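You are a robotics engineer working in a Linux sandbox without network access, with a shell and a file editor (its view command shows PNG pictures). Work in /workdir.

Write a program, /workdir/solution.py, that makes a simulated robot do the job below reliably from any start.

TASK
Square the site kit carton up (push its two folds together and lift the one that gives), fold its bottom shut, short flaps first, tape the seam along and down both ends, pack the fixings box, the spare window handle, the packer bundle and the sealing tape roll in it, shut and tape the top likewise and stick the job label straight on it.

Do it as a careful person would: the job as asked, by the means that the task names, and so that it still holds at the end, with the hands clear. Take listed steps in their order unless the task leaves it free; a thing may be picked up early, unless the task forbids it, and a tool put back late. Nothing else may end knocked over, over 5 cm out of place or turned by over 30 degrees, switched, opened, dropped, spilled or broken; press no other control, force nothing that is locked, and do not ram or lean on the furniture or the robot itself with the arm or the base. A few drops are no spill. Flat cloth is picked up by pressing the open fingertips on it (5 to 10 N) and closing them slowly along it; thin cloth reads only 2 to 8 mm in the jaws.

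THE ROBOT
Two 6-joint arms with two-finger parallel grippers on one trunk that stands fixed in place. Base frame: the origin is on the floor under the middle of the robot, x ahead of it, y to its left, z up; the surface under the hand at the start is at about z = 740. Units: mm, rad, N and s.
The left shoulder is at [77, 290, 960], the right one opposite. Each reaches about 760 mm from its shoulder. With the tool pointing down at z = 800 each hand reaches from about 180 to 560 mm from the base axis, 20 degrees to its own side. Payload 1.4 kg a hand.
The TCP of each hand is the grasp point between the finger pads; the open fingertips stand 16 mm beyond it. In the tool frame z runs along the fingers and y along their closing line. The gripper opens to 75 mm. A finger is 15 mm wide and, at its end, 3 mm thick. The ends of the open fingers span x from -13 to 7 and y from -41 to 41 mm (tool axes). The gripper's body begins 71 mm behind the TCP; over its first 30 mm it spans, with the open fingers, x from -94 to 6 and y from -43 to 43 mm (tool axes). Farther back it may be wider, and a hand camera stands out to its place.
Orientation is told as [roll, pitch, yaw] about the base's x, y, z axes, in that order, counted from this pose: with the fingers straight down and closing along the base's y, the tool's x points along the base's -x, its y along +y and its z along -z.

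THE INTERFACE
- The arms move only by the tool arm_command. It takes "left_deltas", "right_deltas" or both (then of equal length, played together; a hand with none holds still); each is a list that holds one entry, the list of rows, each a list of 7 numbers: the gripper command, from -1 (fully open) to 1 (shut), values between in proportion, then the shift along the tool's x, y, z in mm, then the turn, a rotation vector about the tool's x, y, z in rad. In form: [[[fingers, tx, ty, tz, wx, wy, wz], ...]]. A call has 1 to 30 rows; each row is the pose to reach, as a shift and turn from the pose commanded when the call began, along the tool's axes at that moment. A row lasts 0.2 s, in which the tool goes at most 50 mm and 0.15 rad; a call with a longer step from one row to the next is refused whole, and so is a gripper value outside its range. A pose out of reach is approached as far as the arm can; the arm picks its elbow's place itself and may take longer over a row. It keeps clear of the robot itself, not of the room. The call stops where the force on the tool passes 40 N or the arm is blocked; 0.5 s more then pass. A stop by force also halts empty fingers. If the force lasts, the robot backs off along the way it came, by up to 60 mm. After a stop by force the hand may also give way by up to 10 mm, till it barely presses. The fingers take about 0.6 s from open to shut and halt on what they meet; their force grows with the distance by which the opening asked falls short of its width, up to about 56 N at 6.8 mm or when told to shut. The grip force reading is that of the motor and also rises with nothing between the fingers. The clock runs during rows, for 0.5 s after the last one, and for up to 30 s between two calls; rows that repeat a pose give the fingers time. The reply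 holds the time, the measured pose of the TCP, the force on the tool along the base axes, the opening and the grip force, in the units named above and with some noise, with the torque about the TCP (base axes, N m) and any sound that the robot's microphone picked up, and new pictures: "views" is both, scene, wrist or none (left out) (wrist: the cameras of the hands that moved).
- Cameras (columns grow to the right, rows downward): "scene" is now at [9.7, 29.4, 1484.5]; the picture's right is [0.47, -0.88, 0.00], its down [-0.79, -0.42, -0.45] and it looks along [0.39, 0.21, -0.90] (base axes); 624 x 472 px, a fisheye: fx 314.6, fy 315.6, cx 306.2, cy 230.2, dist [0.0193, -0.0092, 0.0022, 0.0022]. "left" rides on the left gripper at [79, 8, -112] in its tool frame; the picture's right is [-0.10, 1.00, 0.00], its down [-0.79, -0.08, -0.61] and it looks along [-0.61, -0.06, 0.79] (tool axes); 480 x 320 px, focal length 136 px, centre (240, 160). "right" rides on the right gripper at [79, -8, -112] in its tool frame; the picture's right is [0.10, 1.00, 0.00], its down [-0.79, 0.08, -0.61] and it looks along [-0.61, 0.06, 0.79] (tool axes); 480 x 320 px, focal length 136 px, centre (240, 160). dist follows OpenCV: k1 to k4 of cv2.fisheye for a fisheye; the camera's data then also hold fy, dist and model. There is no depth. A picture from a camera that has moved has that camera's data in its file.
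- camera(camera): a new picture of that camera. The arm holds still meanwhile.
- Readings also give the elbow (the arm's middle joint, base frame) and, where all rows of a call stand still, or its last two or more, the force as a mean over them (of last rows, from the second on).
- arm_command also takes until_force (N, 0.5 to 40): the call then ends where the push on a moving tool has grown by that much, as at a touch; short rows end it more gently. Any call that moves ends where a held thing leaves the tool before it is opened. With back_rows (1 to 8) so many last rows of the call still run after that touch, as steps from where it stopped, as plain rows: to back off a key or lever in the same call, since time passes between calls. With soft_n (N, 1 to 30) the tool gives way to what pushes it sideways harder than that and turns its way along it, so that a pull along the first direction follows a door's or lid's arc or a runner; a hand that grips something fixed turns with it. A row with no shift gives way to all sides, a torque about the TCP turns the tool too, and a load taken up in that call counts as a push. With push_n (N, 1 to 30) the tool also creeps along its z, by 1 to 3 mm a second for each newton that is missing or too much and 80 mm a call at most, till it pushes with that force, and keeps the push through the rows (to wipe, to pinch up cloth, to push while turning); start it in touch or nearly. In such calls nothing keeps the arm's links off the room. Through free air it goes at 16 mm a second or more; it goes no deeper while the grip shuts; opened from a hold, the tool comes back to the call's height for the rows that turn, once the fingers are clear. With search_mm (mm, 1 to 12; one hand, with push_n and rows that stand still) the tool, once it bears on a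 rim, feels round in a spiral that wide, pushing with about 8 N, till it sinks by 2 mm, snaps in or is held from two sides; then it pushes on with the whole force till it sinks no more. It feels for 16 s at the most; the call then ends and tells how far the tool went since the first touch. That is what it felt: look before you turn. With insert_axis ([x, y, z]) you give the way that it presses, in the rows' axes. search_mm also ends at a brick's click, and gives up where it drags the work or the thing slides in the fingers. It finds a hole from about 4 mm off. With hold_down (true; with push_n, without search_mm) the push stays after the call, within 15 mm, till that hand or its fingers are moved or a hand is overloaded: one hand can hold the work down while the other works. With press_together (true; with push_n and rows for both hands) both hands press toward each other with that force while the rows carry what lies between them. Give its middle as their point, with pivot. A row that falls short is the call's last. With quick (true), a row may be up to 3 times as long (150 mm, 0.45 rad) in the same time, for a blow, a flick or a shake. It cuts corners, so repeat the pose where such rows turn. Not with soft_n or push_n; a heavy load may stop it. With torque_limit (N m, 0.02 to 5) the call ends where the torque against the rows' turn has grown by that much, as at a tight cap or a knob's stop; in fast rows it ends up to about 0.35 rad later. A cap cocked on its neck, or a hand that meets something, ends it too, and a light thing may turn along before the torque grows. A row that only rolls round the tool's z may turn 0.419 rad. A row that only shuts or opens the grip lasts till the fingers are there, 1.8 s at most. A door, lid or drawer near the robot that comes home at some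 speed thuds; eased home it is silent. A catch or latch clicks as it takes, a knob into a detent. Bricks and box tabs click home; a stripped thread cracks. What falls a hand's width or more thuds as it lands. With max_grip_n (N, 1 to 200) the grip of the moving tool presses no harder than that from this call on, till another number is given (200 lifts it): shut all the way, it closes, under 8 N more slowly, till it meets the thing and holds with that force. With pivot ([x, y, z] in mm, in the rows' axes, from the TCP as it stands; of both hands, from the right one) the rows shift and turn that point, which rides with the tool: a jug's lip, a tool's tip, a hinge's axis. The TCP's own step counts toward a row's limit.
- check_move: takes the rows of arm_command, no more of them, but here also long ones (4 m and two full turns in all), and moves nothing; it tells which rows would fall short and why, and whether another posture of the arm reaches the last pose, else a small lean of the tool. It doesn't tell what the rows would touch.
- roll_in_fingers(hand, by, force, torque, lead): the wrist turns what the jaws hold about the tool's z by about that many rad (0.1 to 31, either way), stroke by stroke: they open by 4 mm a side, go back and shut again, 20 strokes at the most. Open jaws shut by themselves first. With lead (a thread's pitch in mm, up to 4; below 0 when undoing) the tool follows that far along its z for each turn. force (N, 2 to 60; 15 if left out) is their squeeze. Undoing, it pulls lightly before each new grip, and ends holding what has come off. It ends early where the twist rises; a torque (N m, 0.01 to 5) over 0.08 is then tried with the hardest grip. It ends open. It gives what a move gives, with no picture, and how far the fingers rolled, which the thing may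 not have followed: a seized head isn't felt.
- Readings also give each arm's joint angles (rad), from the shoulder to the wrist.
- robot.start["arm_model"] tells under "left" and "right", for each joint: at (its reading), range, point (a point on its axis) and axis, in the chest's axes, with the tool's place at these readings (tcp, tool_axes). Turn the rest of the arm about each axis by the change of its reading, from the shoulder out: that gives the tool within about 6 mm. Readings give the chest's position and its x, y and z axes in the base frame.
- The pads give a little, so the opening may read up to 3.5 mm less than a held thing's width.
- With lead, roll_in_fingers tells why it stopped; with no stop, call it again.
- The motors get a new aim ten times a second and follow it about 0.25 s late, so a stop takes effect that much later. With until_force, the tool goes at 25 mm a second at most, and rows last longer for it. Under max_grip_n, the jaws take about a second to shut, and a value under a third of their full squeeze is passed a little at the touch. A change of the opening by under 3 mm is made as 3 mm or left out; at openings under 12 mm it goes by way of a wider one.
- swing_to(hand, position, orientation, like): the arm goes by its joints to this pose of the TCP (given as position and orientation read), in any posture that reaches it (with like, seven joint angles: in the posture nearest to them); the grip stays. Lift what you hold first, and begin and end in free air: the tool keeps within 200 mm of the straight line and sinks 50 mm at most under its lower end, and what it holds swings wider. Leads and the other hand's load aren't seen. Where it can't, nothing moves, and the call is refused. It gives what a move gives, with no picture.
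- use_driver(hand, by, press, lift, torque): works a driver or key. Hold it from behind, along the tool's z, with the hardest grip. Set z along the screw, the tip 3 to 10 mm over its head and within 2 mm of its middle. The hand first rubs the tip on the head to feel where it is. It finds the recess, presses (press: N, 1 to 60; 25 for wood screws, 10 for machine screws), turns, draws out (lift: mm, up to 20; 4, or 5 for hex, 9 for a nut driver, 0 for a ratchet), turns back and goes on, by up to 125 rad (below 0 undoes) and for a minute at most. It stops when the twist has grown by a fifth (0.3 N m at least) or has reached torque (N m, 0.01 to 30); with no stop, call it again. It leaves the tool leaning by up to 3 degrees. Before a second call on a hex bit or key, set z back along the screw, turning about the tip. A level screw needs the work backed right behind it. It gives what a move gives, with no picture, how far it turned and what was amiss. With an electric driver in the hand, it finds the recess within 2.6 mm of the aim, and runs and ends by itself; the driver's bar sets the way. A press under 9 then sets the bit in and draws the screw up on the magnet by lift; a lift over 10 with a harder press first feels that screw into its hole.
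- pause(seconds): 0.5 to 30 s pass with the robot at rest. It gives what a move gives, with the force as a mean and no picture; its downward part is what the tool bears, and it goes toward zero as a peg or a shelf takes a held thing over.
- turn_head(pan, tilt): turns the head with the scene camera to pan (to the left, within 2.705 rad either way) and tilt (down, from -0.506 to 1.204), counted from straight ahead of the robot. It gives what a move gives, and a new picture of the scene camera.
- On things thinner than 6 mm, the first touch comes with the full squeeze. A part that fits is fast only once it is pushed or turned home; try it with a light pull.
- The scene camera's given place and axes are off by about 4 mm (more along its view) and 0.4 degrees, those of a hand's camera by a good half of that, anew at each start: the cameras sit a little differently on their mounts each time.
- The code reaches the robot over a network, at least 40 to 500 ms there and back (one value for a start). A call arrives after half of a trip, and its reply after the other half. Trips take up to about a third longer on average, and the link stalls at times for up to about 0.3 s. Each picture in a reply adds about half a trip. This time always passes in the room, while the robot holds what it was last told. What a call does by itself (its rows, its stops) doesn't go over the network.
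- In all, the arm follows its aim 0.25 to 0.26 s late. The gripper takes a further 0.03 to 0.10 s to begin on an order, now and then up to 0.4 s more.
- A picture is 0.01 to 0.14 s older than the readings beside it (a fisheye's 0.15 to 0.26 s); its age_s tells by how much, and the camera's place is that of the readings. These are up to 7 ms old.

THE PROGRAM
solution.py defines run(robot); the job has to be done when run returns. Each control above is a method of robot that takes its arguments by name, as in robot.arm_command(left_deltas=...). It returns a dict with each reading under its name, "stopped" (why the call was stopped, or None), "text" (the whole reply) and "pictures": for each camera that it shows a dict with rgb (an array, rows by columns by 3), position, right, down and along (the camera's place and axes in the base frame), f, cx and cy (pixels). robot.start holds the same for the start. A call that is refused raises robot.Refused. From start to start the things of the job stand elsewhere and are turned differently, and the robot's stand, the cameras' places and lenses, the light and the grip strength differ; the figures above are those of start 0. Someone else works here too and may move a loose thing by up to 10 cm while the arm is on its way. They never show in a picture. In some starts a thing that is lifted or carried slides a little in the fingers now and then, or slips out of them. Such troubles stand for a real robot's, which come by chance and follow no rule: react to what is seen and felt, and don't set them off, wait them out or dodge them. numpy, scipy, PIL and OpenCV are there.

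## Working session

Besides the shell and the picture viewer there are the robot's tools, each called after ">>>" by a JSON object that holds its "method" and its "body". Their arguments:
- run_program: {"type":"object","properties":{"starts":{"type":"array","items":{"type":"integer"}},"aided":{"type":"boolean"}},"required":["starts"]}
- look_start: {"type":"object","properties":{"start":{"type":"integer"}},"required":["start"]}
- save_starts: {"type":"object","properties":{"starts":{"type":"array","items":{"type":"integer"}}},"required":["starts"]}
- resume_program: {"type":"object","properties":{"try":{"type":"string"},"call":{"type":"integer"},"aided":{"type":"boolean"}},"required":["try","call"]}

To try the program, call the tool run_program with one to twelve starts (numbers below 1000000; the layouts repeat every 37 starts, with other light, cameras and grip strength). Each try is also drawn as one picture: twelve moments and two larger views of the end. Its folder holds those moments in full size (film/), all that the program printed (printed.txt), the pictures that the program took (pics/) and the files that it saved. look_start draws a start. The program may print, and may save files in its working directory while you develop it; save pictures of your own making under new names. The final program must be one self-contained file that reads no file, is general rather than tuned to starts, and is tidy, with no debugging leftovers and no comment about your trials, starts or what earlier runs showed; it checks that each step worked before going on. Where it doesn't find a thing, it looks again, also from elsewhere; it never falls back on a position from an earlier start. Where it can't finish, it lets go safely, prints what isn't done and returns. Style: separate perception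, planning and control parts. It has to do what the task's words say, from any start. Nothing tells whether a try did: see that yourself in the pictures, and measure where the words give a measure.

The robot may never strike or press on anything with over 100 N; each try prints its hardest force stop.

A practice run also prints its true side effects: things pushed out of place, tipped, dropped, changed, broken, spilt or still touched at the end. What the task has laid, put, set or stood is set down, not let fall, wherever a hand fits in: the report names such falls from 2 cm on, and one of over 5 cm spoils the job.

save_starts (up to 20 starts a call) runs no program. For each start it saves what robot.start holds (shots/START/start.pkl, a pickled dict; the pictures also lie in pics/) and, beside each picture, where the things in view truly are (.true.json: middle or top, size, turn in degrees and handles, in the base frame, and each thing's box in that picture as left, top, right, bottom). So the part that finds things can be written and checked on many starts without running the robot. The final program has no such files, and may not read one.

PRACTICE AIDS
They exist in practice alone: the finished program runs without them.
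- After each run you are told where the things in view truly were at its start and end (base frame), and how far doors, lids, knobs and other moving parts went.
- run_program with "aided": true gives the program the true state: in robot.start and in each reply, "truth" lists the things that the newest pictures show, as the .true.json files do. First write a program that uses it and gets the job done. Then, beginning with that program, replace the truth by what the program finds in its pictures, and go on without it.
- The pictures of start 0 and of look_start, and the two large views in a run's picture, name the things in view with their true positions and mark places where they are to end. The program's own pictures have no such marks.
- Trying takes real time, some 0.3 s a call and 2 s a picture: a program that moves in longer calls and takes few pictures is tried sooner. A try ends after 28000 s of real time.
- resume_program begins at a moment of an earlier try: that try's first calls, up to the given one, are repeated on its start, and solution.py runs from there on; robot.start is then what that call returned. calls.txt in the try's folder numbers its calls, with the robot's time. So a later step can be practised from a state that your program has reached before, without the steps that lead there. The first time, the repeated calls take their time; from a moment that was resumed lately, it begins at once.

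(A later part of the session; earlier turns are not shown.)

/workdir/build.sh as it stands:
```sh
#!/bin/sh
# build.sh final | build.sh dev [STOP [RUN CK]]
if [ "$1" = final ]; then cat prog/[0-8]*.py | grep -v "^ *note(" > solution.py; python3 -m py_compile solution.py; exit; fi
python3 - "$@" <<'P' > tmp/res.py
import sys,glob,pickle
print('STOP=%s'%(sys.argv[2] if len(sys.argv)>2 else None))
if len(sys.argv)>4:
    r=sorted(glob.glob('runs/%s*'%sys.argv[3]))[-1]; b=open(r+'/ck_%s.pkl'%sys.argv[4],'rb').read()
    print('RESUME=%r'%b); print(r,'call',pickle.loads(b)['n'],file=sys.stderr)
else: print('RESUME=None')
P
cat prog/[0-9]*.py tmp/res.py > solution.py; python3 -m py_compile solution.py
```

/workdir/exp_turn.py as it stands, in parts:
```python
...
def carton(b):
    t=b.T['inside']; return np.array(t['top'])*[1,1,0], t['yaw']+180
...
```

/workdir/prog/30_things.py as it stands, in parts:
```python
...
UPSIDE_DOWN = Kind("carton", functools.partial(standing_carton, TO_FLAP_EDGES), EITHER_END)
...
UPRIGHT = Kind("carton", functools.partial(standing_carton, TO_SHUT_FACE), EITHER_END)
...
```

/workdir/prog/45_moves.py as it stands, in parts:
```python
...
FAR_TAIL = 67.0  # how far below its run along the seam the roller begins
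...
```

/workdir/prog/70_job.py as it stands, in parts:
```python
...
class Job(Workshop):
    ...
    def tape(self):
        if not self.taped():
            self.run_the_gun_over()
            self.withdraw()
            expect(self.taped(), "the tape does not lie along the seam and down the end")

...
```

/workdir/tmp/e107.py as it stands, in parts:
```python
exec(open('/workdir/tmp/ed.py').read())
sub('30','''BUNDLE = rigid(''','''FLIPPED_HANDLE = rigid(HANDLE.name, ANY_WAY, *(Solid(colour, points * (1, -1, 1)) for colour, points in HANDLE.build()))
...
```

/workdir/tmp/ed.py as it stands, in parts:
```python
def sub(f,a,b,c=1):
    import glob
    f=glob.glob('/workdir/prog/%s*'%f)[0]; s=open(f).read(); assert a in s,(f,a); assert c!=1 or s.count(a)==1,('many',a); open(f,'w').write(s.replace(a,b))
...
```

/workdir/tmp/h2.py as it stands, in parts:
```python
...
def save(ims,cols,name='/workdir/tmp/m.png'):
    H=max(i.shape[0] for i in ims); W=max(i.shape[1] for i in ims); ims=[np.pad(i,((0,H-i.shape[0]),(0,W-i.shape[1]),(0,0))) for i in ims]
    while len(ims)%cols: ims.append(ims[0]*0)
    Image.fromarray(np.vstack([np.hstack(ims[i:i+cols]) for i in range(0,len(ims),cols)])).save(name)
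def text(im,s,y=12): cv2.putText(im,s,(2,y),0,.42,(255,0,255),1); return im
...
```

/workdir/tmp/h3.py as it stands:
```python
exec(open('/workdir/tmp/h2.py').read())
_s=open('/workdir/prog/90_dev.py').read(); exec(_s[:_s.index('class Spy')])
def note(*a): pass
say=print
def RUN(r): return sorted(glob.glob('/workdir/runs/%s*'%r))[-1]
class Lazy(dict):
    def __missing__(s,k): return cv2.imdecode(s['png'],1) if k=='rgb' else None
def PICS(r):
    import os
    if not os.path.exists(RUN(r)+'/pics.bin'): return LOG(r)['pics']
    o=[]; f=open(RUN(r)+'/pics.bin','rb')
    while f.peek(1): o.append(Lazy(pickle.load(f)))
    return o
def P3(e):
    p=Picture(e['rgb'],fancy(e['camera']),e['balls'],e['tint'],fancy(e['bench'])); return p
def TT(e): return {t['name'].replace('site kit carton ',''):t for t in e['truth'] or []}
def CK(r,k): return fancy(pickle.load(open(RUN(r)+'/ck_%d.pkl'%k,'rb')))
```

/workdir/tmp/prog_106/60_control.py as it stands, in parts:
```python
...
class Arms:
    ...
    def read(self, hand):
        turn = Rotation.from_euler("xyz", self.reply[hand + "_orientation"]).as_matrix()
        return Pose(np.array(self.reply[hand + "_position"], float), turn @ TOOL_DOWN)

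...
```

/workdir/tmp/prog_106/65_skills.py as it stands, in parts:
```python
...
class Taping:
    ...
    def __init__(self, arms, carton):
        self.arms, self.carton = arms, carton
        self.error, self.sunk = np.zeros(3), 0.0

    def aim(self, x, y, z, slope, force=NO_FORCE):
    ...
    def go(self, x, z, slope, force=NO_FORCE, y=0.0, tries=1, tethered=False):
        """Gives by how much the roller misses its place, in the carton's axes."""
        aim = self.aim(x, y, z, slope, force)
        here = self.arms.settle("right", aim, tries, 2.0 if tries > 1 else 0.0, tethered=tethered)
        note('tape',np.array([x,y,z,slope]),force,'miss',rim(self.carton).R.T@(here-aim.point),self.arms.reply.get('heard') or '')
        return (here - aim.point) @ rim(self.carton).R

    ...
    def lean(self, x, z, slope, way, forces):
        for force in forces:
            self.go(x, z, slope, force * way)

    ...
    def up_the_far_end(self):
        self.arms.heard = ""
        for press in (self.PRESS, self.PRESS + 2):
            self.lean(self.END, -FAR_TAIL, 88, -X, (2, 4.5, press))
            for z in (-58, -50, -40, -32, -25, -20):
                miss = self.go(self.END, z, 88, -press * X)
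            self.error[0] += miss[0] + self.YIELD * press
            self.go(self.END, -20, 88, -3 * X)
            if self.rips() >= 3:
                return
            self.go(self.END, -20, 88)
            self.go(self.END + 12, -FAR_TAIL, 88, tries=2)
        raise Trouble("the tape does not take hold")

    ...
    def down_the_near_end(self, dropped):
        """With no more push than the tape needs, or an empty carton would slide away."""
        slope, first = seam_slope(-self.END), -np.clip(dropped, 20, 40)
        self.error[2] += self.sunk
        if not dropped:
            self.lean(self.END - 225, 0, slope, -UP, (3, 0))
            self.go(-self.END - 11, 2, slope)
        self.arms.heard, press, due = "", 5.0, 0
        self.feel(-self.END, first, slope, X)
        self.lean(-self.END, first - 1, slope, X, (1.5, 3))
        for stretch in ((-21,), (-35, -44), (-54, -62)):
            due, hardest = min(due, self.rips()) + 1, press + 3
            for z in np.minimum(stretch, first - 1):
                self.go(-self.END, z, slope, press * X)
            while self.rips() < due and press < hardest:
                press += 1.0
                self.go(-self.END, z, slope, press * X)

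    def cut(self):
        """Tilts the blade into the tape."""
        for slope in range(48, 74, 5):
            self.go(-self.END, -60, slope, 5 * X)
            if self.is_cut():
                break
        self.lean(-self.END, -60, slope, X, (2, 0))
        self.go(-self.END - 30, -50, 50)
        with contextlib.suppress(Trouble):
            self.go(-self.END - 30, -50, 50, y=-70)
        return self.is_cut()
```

```bash
cd /workdir; grep -n "TROUBLE\|== \|^#[0-9]* set\|caught\|grip \|taped" runs/107_start740/notes.txt | cut -c1-200; cat > tmp/v107.py <<'E'
exec(open('/workdir/tmp/h3.py').read())
P=[e for e in PICS('107_start740') if e['cam']=='scene' and e['step'] in('pack the packer bundle','pack the sealing tape roll','fold the top short flaps')]
seen=set(); ims=[]
for e in P:
    if e['step'] in seen: continue
    seen.add(e['step']); ims.append(text(cv2.resize(np.ascontiguousarray(e['rgb'][170:370,240:440]),None,fx=2.6,fy=2.6,interpolation=cv2.INTER_CUBIC),e['step']))
save(ims,3)
E
python3 tmp/v107.py
```

```text
5:#503 grip window handle 16.60 [ 2.9 -0.6  1.9]
6:#515 set 15.00 [ 1.5 -0.8  7. ]
11:#530 grip window handle 15.40 [-1.  -0.7 -2.4]
13:#541 set 15.40 [-2.5  2.4 -0. ]
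14:#543 == 9 pack the window handle cpu 1.92 clock 1475.80
19:#555 grip packer bundle 28.20 [-0.5 -0.4 -0.4]
21:#566 set 28.20 [-3.8  2.8  1.3]
22:#568 == 10 pack the packer bundle cpu 1.06 clock 1541.80
27:#580 grip sealing tape roll 52.30 [-1.  -0.1 -2.2]
29:#589 set 52.30 [0.  1.1 2.2]
30:#591 == 11 pack the sealing tape roll cpu 0.74 clock 1602.10
80:#627 == 12 fold the top short flaps cpu 1.47 clock 1742.30
125:#687 == 13 fold the top long flaps cpu 2.00 clock 1925.00
128:#691 taped 0.19 0.20 [88.  88.  52.6 52.9]
135:#703 grip tape gun 21.80 [ 0.4  1.1 -1.2]
200:#838 set 21.80 [-6.1  1.3  2.4]
204:#843 taped 1.00 1.00 [90.  90.  90.  89.9]
205:#843 == 14 tape the top cpu 2.60 clock 2268.70
```

View /workdir/tmp/m.png

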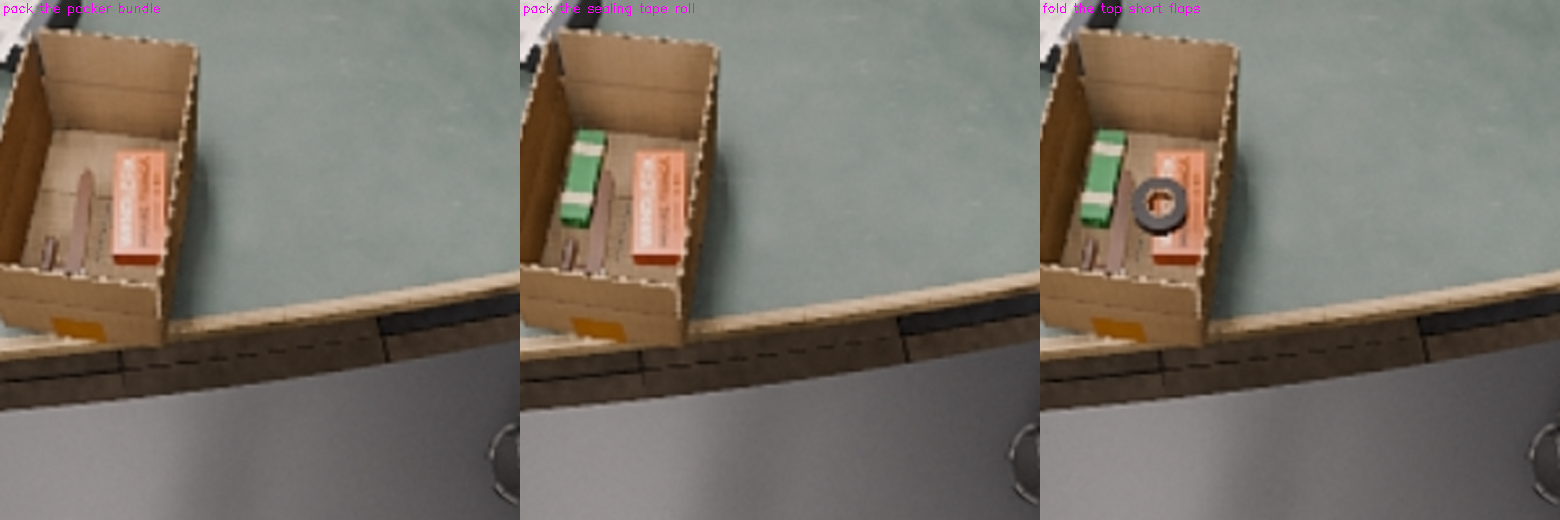

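```bash
cd /workdir && cat tmp/tl3.py; python3 tmp/tl3.py 106 | cut -c1-260; head -5 runs/103_start726/calls.txt | cut -c1-300; ls runs/103_start726; sed -n 136,200p runs/107_start740/notes.txt | cut -c1-170
```

```text
import re,glob,sys
for d in sorted(sum((glob.glob('/workdir/runs/%s_*'%r) for r in sys.argv[1:]),[])):
    try: L=open(d+'/notes.txt').read().split('\n')
    except Exception: continue
    passes=[];cur=None;seen=set()
    for l in L:
        if 'felt [-1. -0. -0.]' in l or re.search(r'felt \[-1\.',l): cur={'far':'','top':0,'near':'','cut':''}; passes.append(cur); part='far'
        if cur is None: continue
        if 'felt [1. 0. 0.]' in l: part='near'
        m=re.match(r'#(\d+) tape \[(.*?)\] \[(.*?)\] miss \[(.*?)\] ?(.*)',l)
        if m:
            a=list(map(float,m[2].split()));f=list(map(float,m[3].split()));ms=list(map(float,m[4].split()));h=m[5]
            if part=='far' and a[2]>-10: part='top'
            if part=='top': cur['top']+=h.count('rip'); cur['cut']+='S'*h.count('snap')
            elif h: cur[part]+=' %s@%.0f/%.1f'%(h.replace('rip','R').replace('snap','S').replace(', ',''),a[2]+ms[2],abs(f[0]))
            if part=='near' and f[0]==7: cur['x']=ms[0]
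    for p in passes: print(d[-3:],p['far'].count('R'),p['top'],p['near'].count('R'),p['cut'],'| far',p['far'],'| near',p['near'],'| x',p.get('x'))
570 3 11 3  | far  R@-60/4.5 R@-54/7.0 R@-27/7.0 | near  R@-20/5.0 R@-30/5.0 R@-53/5.0 S@-65/5.0 | x None
570 3 11 4  | far  R@-62/4.5 R@-50/7.0 R@-26/7.0 | near  R@-22/5.0 R@-30/5.0 R@-52/5.0 SR@-59/5.0 S@-63/5.0 | x None
572 4 11 3  | far  R@-62/4.5 R@-56/7.0 R@-34/7.0 R@-13/7.0 | near  R@-19/5.0 R@-42/5.0 R@-54/5.0 S@-66/5.0 | x None
572 4 12 4  | far  R@-63/4.5 SR@-60/7.0 R@-46/7.0 R@-27/7.0 | near  R@-20/5.0 R@-30/5.0 R@-52/5.0 SR@-61/5.0 S@-60/5.0 | x None
579 3 12 3  | far  R@-62/4.5 R@-52/7.0 R@-25/7.0 | near  R@-20/5.0 R@-30/5.0 R@-52/5.0 S@-65/5.0 | x None
579 3 12 4  | far  R@-63/4.5 R@-50/7.0 R@-28/7.0 | near  R@-20/5.0 R@-30/5.0 R@-52/5.0 SR@-61/5.0 S@-62/5.0 | x None
583 3 12 3  | far  R@-54/7.0 R@-42/7.0 R@-25/7.0 | near  R@-21/5.0 R@-30/5.0 R@-52/5.0 S@-65/5.0 | x None
583 3 11 4  | far  SR@-58/7.0 R@-44/7.0 R@-26/7.0 | near  R@-22/5.0 R@-31/5.0 R@-54/5.0 SR@-61/5.0 S@-61/5.0 | x None
682 4 11 3  | far  R@-61/4.5 R@-45/7.0 R@-26/7.0 R@-9/3.0 | near  R@-20/5.0 R@-42/5.0 R@-54/5.0 S@-66/5.0 | x None
682 4 10 4  | far  R@-66/4.5 SR@-55/7.0 R@-43/7.0 R@-24/7.0 | near  R@-19/5.0 R@-31/5.0 R@-53/5.0 SR@-62/5.0 S@-63/5.0 | x None
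729 3 11 4  | far  R@-52/7.0 R@-41/7.0 R@-31/7.0 | near  R@-24/5.0 R@-41/5.0 R@-53/5.0 S@-64/5.0 R@0/0.0 | x None
729 4 10 4  | far  R@-63/4.5 SR@-60/7.0 R@-46/7.0 R@-27/7.0 | near  R@-21/5.0 R@-31/5.0 R@-54/5.0 SR@-63/5.0 S@-63/5.0 | x None
740 3 12 3  | far  R@-61/4.5 R@-53/7.0 R@-25/7.0 | near  R@-21/5.0 R@-28/5.0 R@-52/5.0 S@-65/5.0 | x None
743 4 11 3  | far  R@-61/4.5 R@-45/7.0 R@-25/7.0 R@-8/3.0 | near  R@-21/5.0 R@-31/5.0 R@-54/5.0 S@-64/5.0 | x None
743 4 11 4  | far  R@-66/4.5 SR@-56/7.0 R@-42/7.0 R@-27/7.0 | near  R@-21/5.0 R@-32/5.0 R@-51/5.0 SR@-61/5.0 S@-61/5.0 | x None
745 3 12 3  | far  R@-60/4.5 R@-44/7.0 R@-33/7.0 | near  R@-21/5.0 R@-32/5.0 R@-54/5.0 S@-66/5.0 | x None
745 3 11 4  | far  R@-63/4.5 R@-46/7.0 R@-27/7.0 | near  R@-19/5.0 R@-32/5.0 R@-53/5.0 SR@-62/5.0 S@-63/5.0 | x None
748 4 11 3  | far  R@-62/7.0 R@-53/7.0 R@-24/7.0 R@-10/3.0 | near  R@-20/5.0 R@-32/5.0 R@-54/5.0 S@-61/5.0 | x None
748 5 12 5  | far  R@-62/4.5 SR@-62/7.0 SR@-51/7.0 R@-40/7.0 R@-28/7.0 | near  R@-20/5.0 R@-29/5.0 R@-49/5.0 SR@-59/5.0 R@-68/5.0 S@-66/5.0 | x None
752 3 11 3  | far  R@-60/4.5 R@-44/7.0 R@-26/7.0 | near  R@-22/3.0 R@-41/5.0 R@-54/5.0 S@-61/5.0 | x None
752 3 12 4  | far  R@-57/4.5 R@-46/7.0 R@-24/7.0 | near  R@-19/5.0 R@-30/5.0 R@-57/5.0 SR@-68/5.0 S@-67/5.0 | x None
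757 4 11 3  | far  R@-63/4.5 R@-52/7.0 R@-32/7.0 R@-12/7.0 | near  R@-19/5.0 R@-28/5.0 R@-53/5.0 S@-65/5.0 | x None
757 3 12 4  | far  R@-61/4.5 R@-51/7.0 R@-29/7.0 | near  R@-21/5.0 R@-29/5.0 R@-52/5.0 SR@-62/5.0 S@-62/5.0 | x None
1 2.0 s swing_to
2 3.9 s swing_to
3 5.3 s turn_head
4 5.5 s camera
5 5.7 s camera
calls.txt
film
film.png
pics
printed.txt
solution.py
#709 confirm carton [0.7 0.1 0.2] [88.  88.  51.8 52.9] 0.96 110
#711 follow {'left': [-12.0, 8.0, -8.0]}
#712 find carton 0 [449.8 -35.1 -21.8] [90.  90.  90.  90.1] 1.00 0.84 83 -1
#712 slid [ 0.4  0.7 -0.1]
#717 tape [  80.  -132.5  -40.    85. ] [0. 0. 0.] miss [0.5 0.9 0.8] 
#723 felt [0. 1. 0.] -3.62
#724 tape [  80.  -127.5  -40.    85. ] [0. 0. 0.] miss [-1.1  1.4 -9.5] 
#725 tape [  80.  -127.5   30.    85. ] [0. 0. 0.] miss [-3.3 -0.2 -8.4] 
#728 tape [85.  0. 20. 85.] [0. 0. 0.] miss [2.3 2.2 6.5] 
#738 felt [-0. -0. -1.] 10.65
#739 tape [85.  0. 15. 85.] [0. 0. 0.] miss [ -6.2  -5.4 -13.4] 
#740 tape [150.5   0.   15.   85. ] [0. 0. 0.] miss [-3.4 -0.7  6.5] 
#743 tape [150.5   0.  -67.   88. ] [0. 0. 0.] miss [ 0.8 -0.7  0.7] 
#750 felt [-1. -0. -0.] 1.51
#751 tape [125.5   0.  -67.   88. ] [-2. -0. -0.] miss [-1.6  0.9  0.6] 
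#752 tape [125.5   0.  -67.   88. ] [-4.5 -0.  -0. ] miss [-5.1  0.5  1.1] rip
#753 tape [125.5   0.  -67.   88. ] [-7. -0. -0.] miss [-8.3  0.6  0.8] 
#754 tape [125.5   0.  -58.   88. ] [-7. -0. -0.] miss [-9.  -0.1 -7.5] 
#755 tape [125.5   0.  -50.   88. ] [-7. -0. -0.] miss [-9.2 -1.6 -6.5] snap, rip
#756 tape [125.5   0.  -40.   88. ] [-7. -0. -0.] miss [-9.2 -2.  -2.4] rip
#757 tape [125.5   0.  -32.   88. ] [-7. -0. -0.] miss [-8.9 -1.5 -1.7] 
#758 tape [125.5   0.  -25.   88. ] [-7. -0. -0.] miss [-9.2 -1.5 -0.3] rip
#759 tape [125.5   0.  -20.   88. ] [-7. -0. -0.] miss [-9.  -1.1 -1.9] 
#760 tape [125.5   0.  -20.   88. ] [-3. -0. -0.] miss [-5.1 -1.6  1.8] 
#770 tape [129.5   0.    4.   86. ] [0. 0. 0.] miss [-9.9  3.7  4.5] 
#778 tape [103.5   0.    4.   85. ] [0. 0. 0.] miss [0.6 0.8 1.6] 
#779 tape [103.5   0.    0.   85. ] [-0.1  0.  -2. ] miss [-0.3 -0.9  0.2] 
#780 tape [103.5   0.    0.   85. ] [-0.2  0.  -4. ] miss [-0.4 -1.8 -1.3] 
#781 tape [103.5   0.    0.   85. ] [-0.3  0.  -5.5] miss [-1.8 -1.2 -1.9] 
#782 tape [103.5   0.    0.   85. ] [-0.4  0.  -7. ] miss [-3.4 -2.8 -3.6] rip
#783 tape [89.5  0.   0.  84. ] [-0. -0. -7.] miss [ 8.6 -1.7 -3.1] 
#784 tape [75.5  0.   0.  83.2] [-0. -0. -7.] miss [ 4.9  0.4 -2.8] rip
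#785 follow {'left': [-3.0, 2.0, -12.0]}
#787 follow {'left': [-1.0, -2.0, 2.0]}
#788 follow {'left': [-4.0, 9.0, -11.0]}
#789 find carton 0 [448.7 -35.4 -21.8] [90.  90.  90.1 90.1] 1.00 0.86 138 1
#790 tape [55.5  0.   0.  77.1] [-0. -0. -7.] miss [-0.2  0.9 -2. ] rip
#791 tape [30.5  0.   0.  69.4] [-0. -0. -7.] miss [-2.7  0.3 -1.3] rip, rip
#792 tape [ 5.5  0.   0.  61.7] [-0. -0. -7.] miss [-2.4  0.6 -0.5] rip
#793 tape [-19.5   0.    0.   53.9] [-0. -0. -7.] miss [-2.4  0.6 -0. ] rip, rip
#794 tape [-44.5   0.    0.   46.2] [-0. -0. -7.] miss [-2.6  0.5 -0.2] rip
#795 tape [-69.5   0.    0.   43. ] [-0. -0. -7.] miss [-3.7 -0.3 -0.3] rip
#796 tape [-83.5   0.    0.   43. ] [-0. -0. -7.] miss [-1.1  0.1 -0.3] rip
#797 tape [-92.5   0.    0.   43. ] [-0. -0. -7.] miss [ 0.6 -0.2 -0.3] 
#798 tape [-99.5   0.    0.   43. ] [-0. -0. -7.] miss [-0.1 -0.8 -0.3] rip
#799 tape [-99.5   0.    0.   43. ] [-0. -0. -3.] miss [ 1.4 -0.4  2.8] 
#800 tape [-99.5   0.    0.   43. ] [-0. -0. -0.] miss [0.9 2.5 6.7] 
#801 tape [-136.5    0.     2.    43. ] [0. 0. 0.] miss [-0.1  1.9  0.9] 
#804 tape [-145.5    0.   -20.    43. ] [0. 0. 0.] miss [-0.   1.   0.4] 
#811 felt [1. 0. 0.] 1.78
#812 tape [-125.5    0.   -21.    43. ] [1.5 0.  0. ] miss [-0.1 -3.1  0.1] 
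#813 tape [-125.5    0.   -21.    43. ] [3. 0. 0.] miss [ 1.  -4.4  0.2] 
#814 tape [-125.5    0.   -21.    43. ] [5. 0. 0.] miss [ 2.8 -5.   0.3] rip
#815 tape [-125.5    0.   -35.    43. ] [5. 0. 0.] miss [2.4 1.3 4.5] rip
#816 tape [-125.5    0.   -44.    43. ] [5. 0. 0.] miss [2.4 2.4 3.3] 
#817 tape [-125.5    0.   -54.    43. ] [5. 0. 0.] miss [1.9 2.3 1.1] rip
#818 tape [-125.5    0.   -62.    43. ] [5. 0. 0.] miss [2.  2.  1.7] snap, rip
#819 tape [-125.5    0.   -60.    48. ] [5. 0. 0.] miss [ 2.7  2.  -1.3] 
#820 tape [-125.5    0.   -60.    53. ] [5. 0. 0.] miss [1.8 2.5 0.6] snap
#821 tape [-125.5    0.   -60.    53. ] [2. 0. 0.] miss [ 0.2  2.8 -0.1] 
#822 tape [-125.5    0.   -60.    53. ] [0. 0. 0.] miss [-1.   0.7 -2.4] 
#823 tape [-155.5    0.   -50.    50. ] [0. 0. 0.] miss [ -1.2 -10.5 -10.6] 
#824 tape [-155.5  -70.   -50.    50. ] [0. 0. 0.] miss [-0.1  3.3  4.2] 
#825 follow {'left': [-2.0, 3.0, -14.0]}
#838 set 21.80 [-6.1  1.3  2.4]
```

```bash
cd /workdir && for d in runs/106_*; do echo -n "${d: -3}: "; grep -E "tape \[-125.5 +0\. +-60\. .*snap" $d/notes.txt | sed -E 's/.*-60\. +([0-9]+)\. *\].*miss (\[.*\]).*/\1 \2/' | tr '\n' '|'; echo; done; grep -n "FAR_TAIL" prog/*.py
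```

```text
570: 48 [ 2.7  1.1 -5.3]|53 [ 0.9  0.5 -3.4]|
572: 53 [ 0.1  1.4 -5.8]|53 [ 1.3  1.2 -0.4]|
579: 53 [ 6.2 -1.5 -5. ]|53 [ 2.4  1.8 -2. ]|
583: 48 [ 8.2 -1.8 -4.8]|53 [ 0.7  3.2 -1.2]|
682: 53 [ 5.5 -2.7 -6.1]|53 [ 0.7  0.1 -3. ]|
729: 48 [ 1.6  3.3 -3.9]|48 [ 1.7 -0.9 -3.3]|
740: 53 [ 8.4 -2.7 -4.8]|
743: 53 [ 5.6 -1.8 -3.8]|53 [ 0.9  2.5 -1.3]|
745: 53 [ 4.5 -2.4 -5.9]|53 [ 0.2  2.  -2.6]|
748: 48 [ 8.3  0.5 -1.1]|53 [ 1.1  0.4 -6.2]|
752: 53 [10.7  0.3 -1.4]|48 [ 2.2  4.2 -7.5]|53 [ 0.7  2.4 -6.8]|
757: 53 [ 1.1  1.3 -4.8]|53 [ 1.7 -0.3 -1.7]|
prog/45_moves.py:222:FAR_TAIL = 67.0  # how far below its run along the seam the roller begins
prog/50_plan.py:209:        (end + 25, top + 15, 85), (end + 25, top - FAR_TAIL, 88), (78, top, 84), (0, top, 60),
prog/65_skills.py:317:        self.feel(self.END, -FAR_TAIL, 88, -X, gap=25)
prog/65_skills.py:329:            self.lean(self.END, -FAR_TAIL, 88, -X, (2, 4.5, press))
prog/65_skills.py:337:            self.go(self.END + 12, -FAR_TAIL, 88, tries=2)
```

```bash
cd /workdir && cp -r prog tmp/prog_107 && cat > tmp/e108.py <<'E'
exec(open('/workdir/tmp/ed.py').read())
sub('45','''FAR_TAIL = 67.0  # how far below its run along the seam the roller begins
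''','''# How far below its run along the seam the roller begins and ends. On top it stays off the bottom's tape.
TAILS = {UPSIDE_DOWN: (67.0, 62.0), UPRIGHT: (61.0, 55.0)}
''')
sub('50','top - FAR_TAIL, 88)','top - TAILS[carton.kind][0], 88)')
sub('65','-FAR_TAIL','-self.far_tail',3)
sub('65','''        self.error, self.sunk = np.zeros(3), 0.0
''','''        self.far_tail, self.near_tail = TAILS[carton.kind]
        self.error, self.sunk = np.zeros(3), 0.0
''')
sub('65','''            self.go(self.END, -20, 88)
''','''            self.go(self.END, -20, 88)
            self.far_tail = min(self.far_tail + 5, 69)
''')
sub('65','(-54, -62)):','(-54, -self.near_tail)):')
sub('65','''                press += 1.0
''','''                press, z = press + 1.0, z - 2.0
''')
sub('65','''            self.go(-self.END, -60, slope, 5 * X)
''','''            z = 2 - self.near_tail - 0.3 * max(slope - 53, 0)
            self.go(-self.END, z, slope, 5 * X)
''')
sub('65','self.lean(-self.END, -60, slope, X, (2, 0))','self.lean(-self.END, z, slope, X, (2, 0))')
sub('65','for z in (-58, -50, -40, -32, -25, -20):','for z in (-57, -50, -40, -32, -25, -20):')
E
python3 tmp/e108.py; grep -n "taping_paths" prog/*.py; sed -n '/def taping_spot/,/def packing_spot/p' prog/50_plan.py; ./build.sh final; python3 tmp/unused.py; ./build.sh dev
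```

```text
prog/50_plan.py:206:def taping_paths(carton):
prog/50_plan.py:642:            paths = taping_paths(carton)
    def taping_spot(self, carton):
        gun = np.vstack([carried(Thing(GUN, carton.spot), TAPING_GRASP), hand_balls(GRIPS[GUN].width)])

        def merits(carton):
            paths = taping_paths(carton)
            yield self.standing_room(carton, inside=80.0)
            yield (66 - droop_under_gun(paths["right"][0].pose)) / 14  # more would overtax the arm
            yield merit(long_flap_paths(carton), self.around("carton"))
            yield merit(paths, self.around("carton", GUN.name), gun, 18)
            yield from (self.crease(carton, side).merit for side in uncreased(carton))

        return self.spot_for(carton, merits, self.carton_spots((-7, -14, -19, -24, -30), ALONG))

    def packing_spot(self, carton):
unused run
twice []
undefined set()
long []
```

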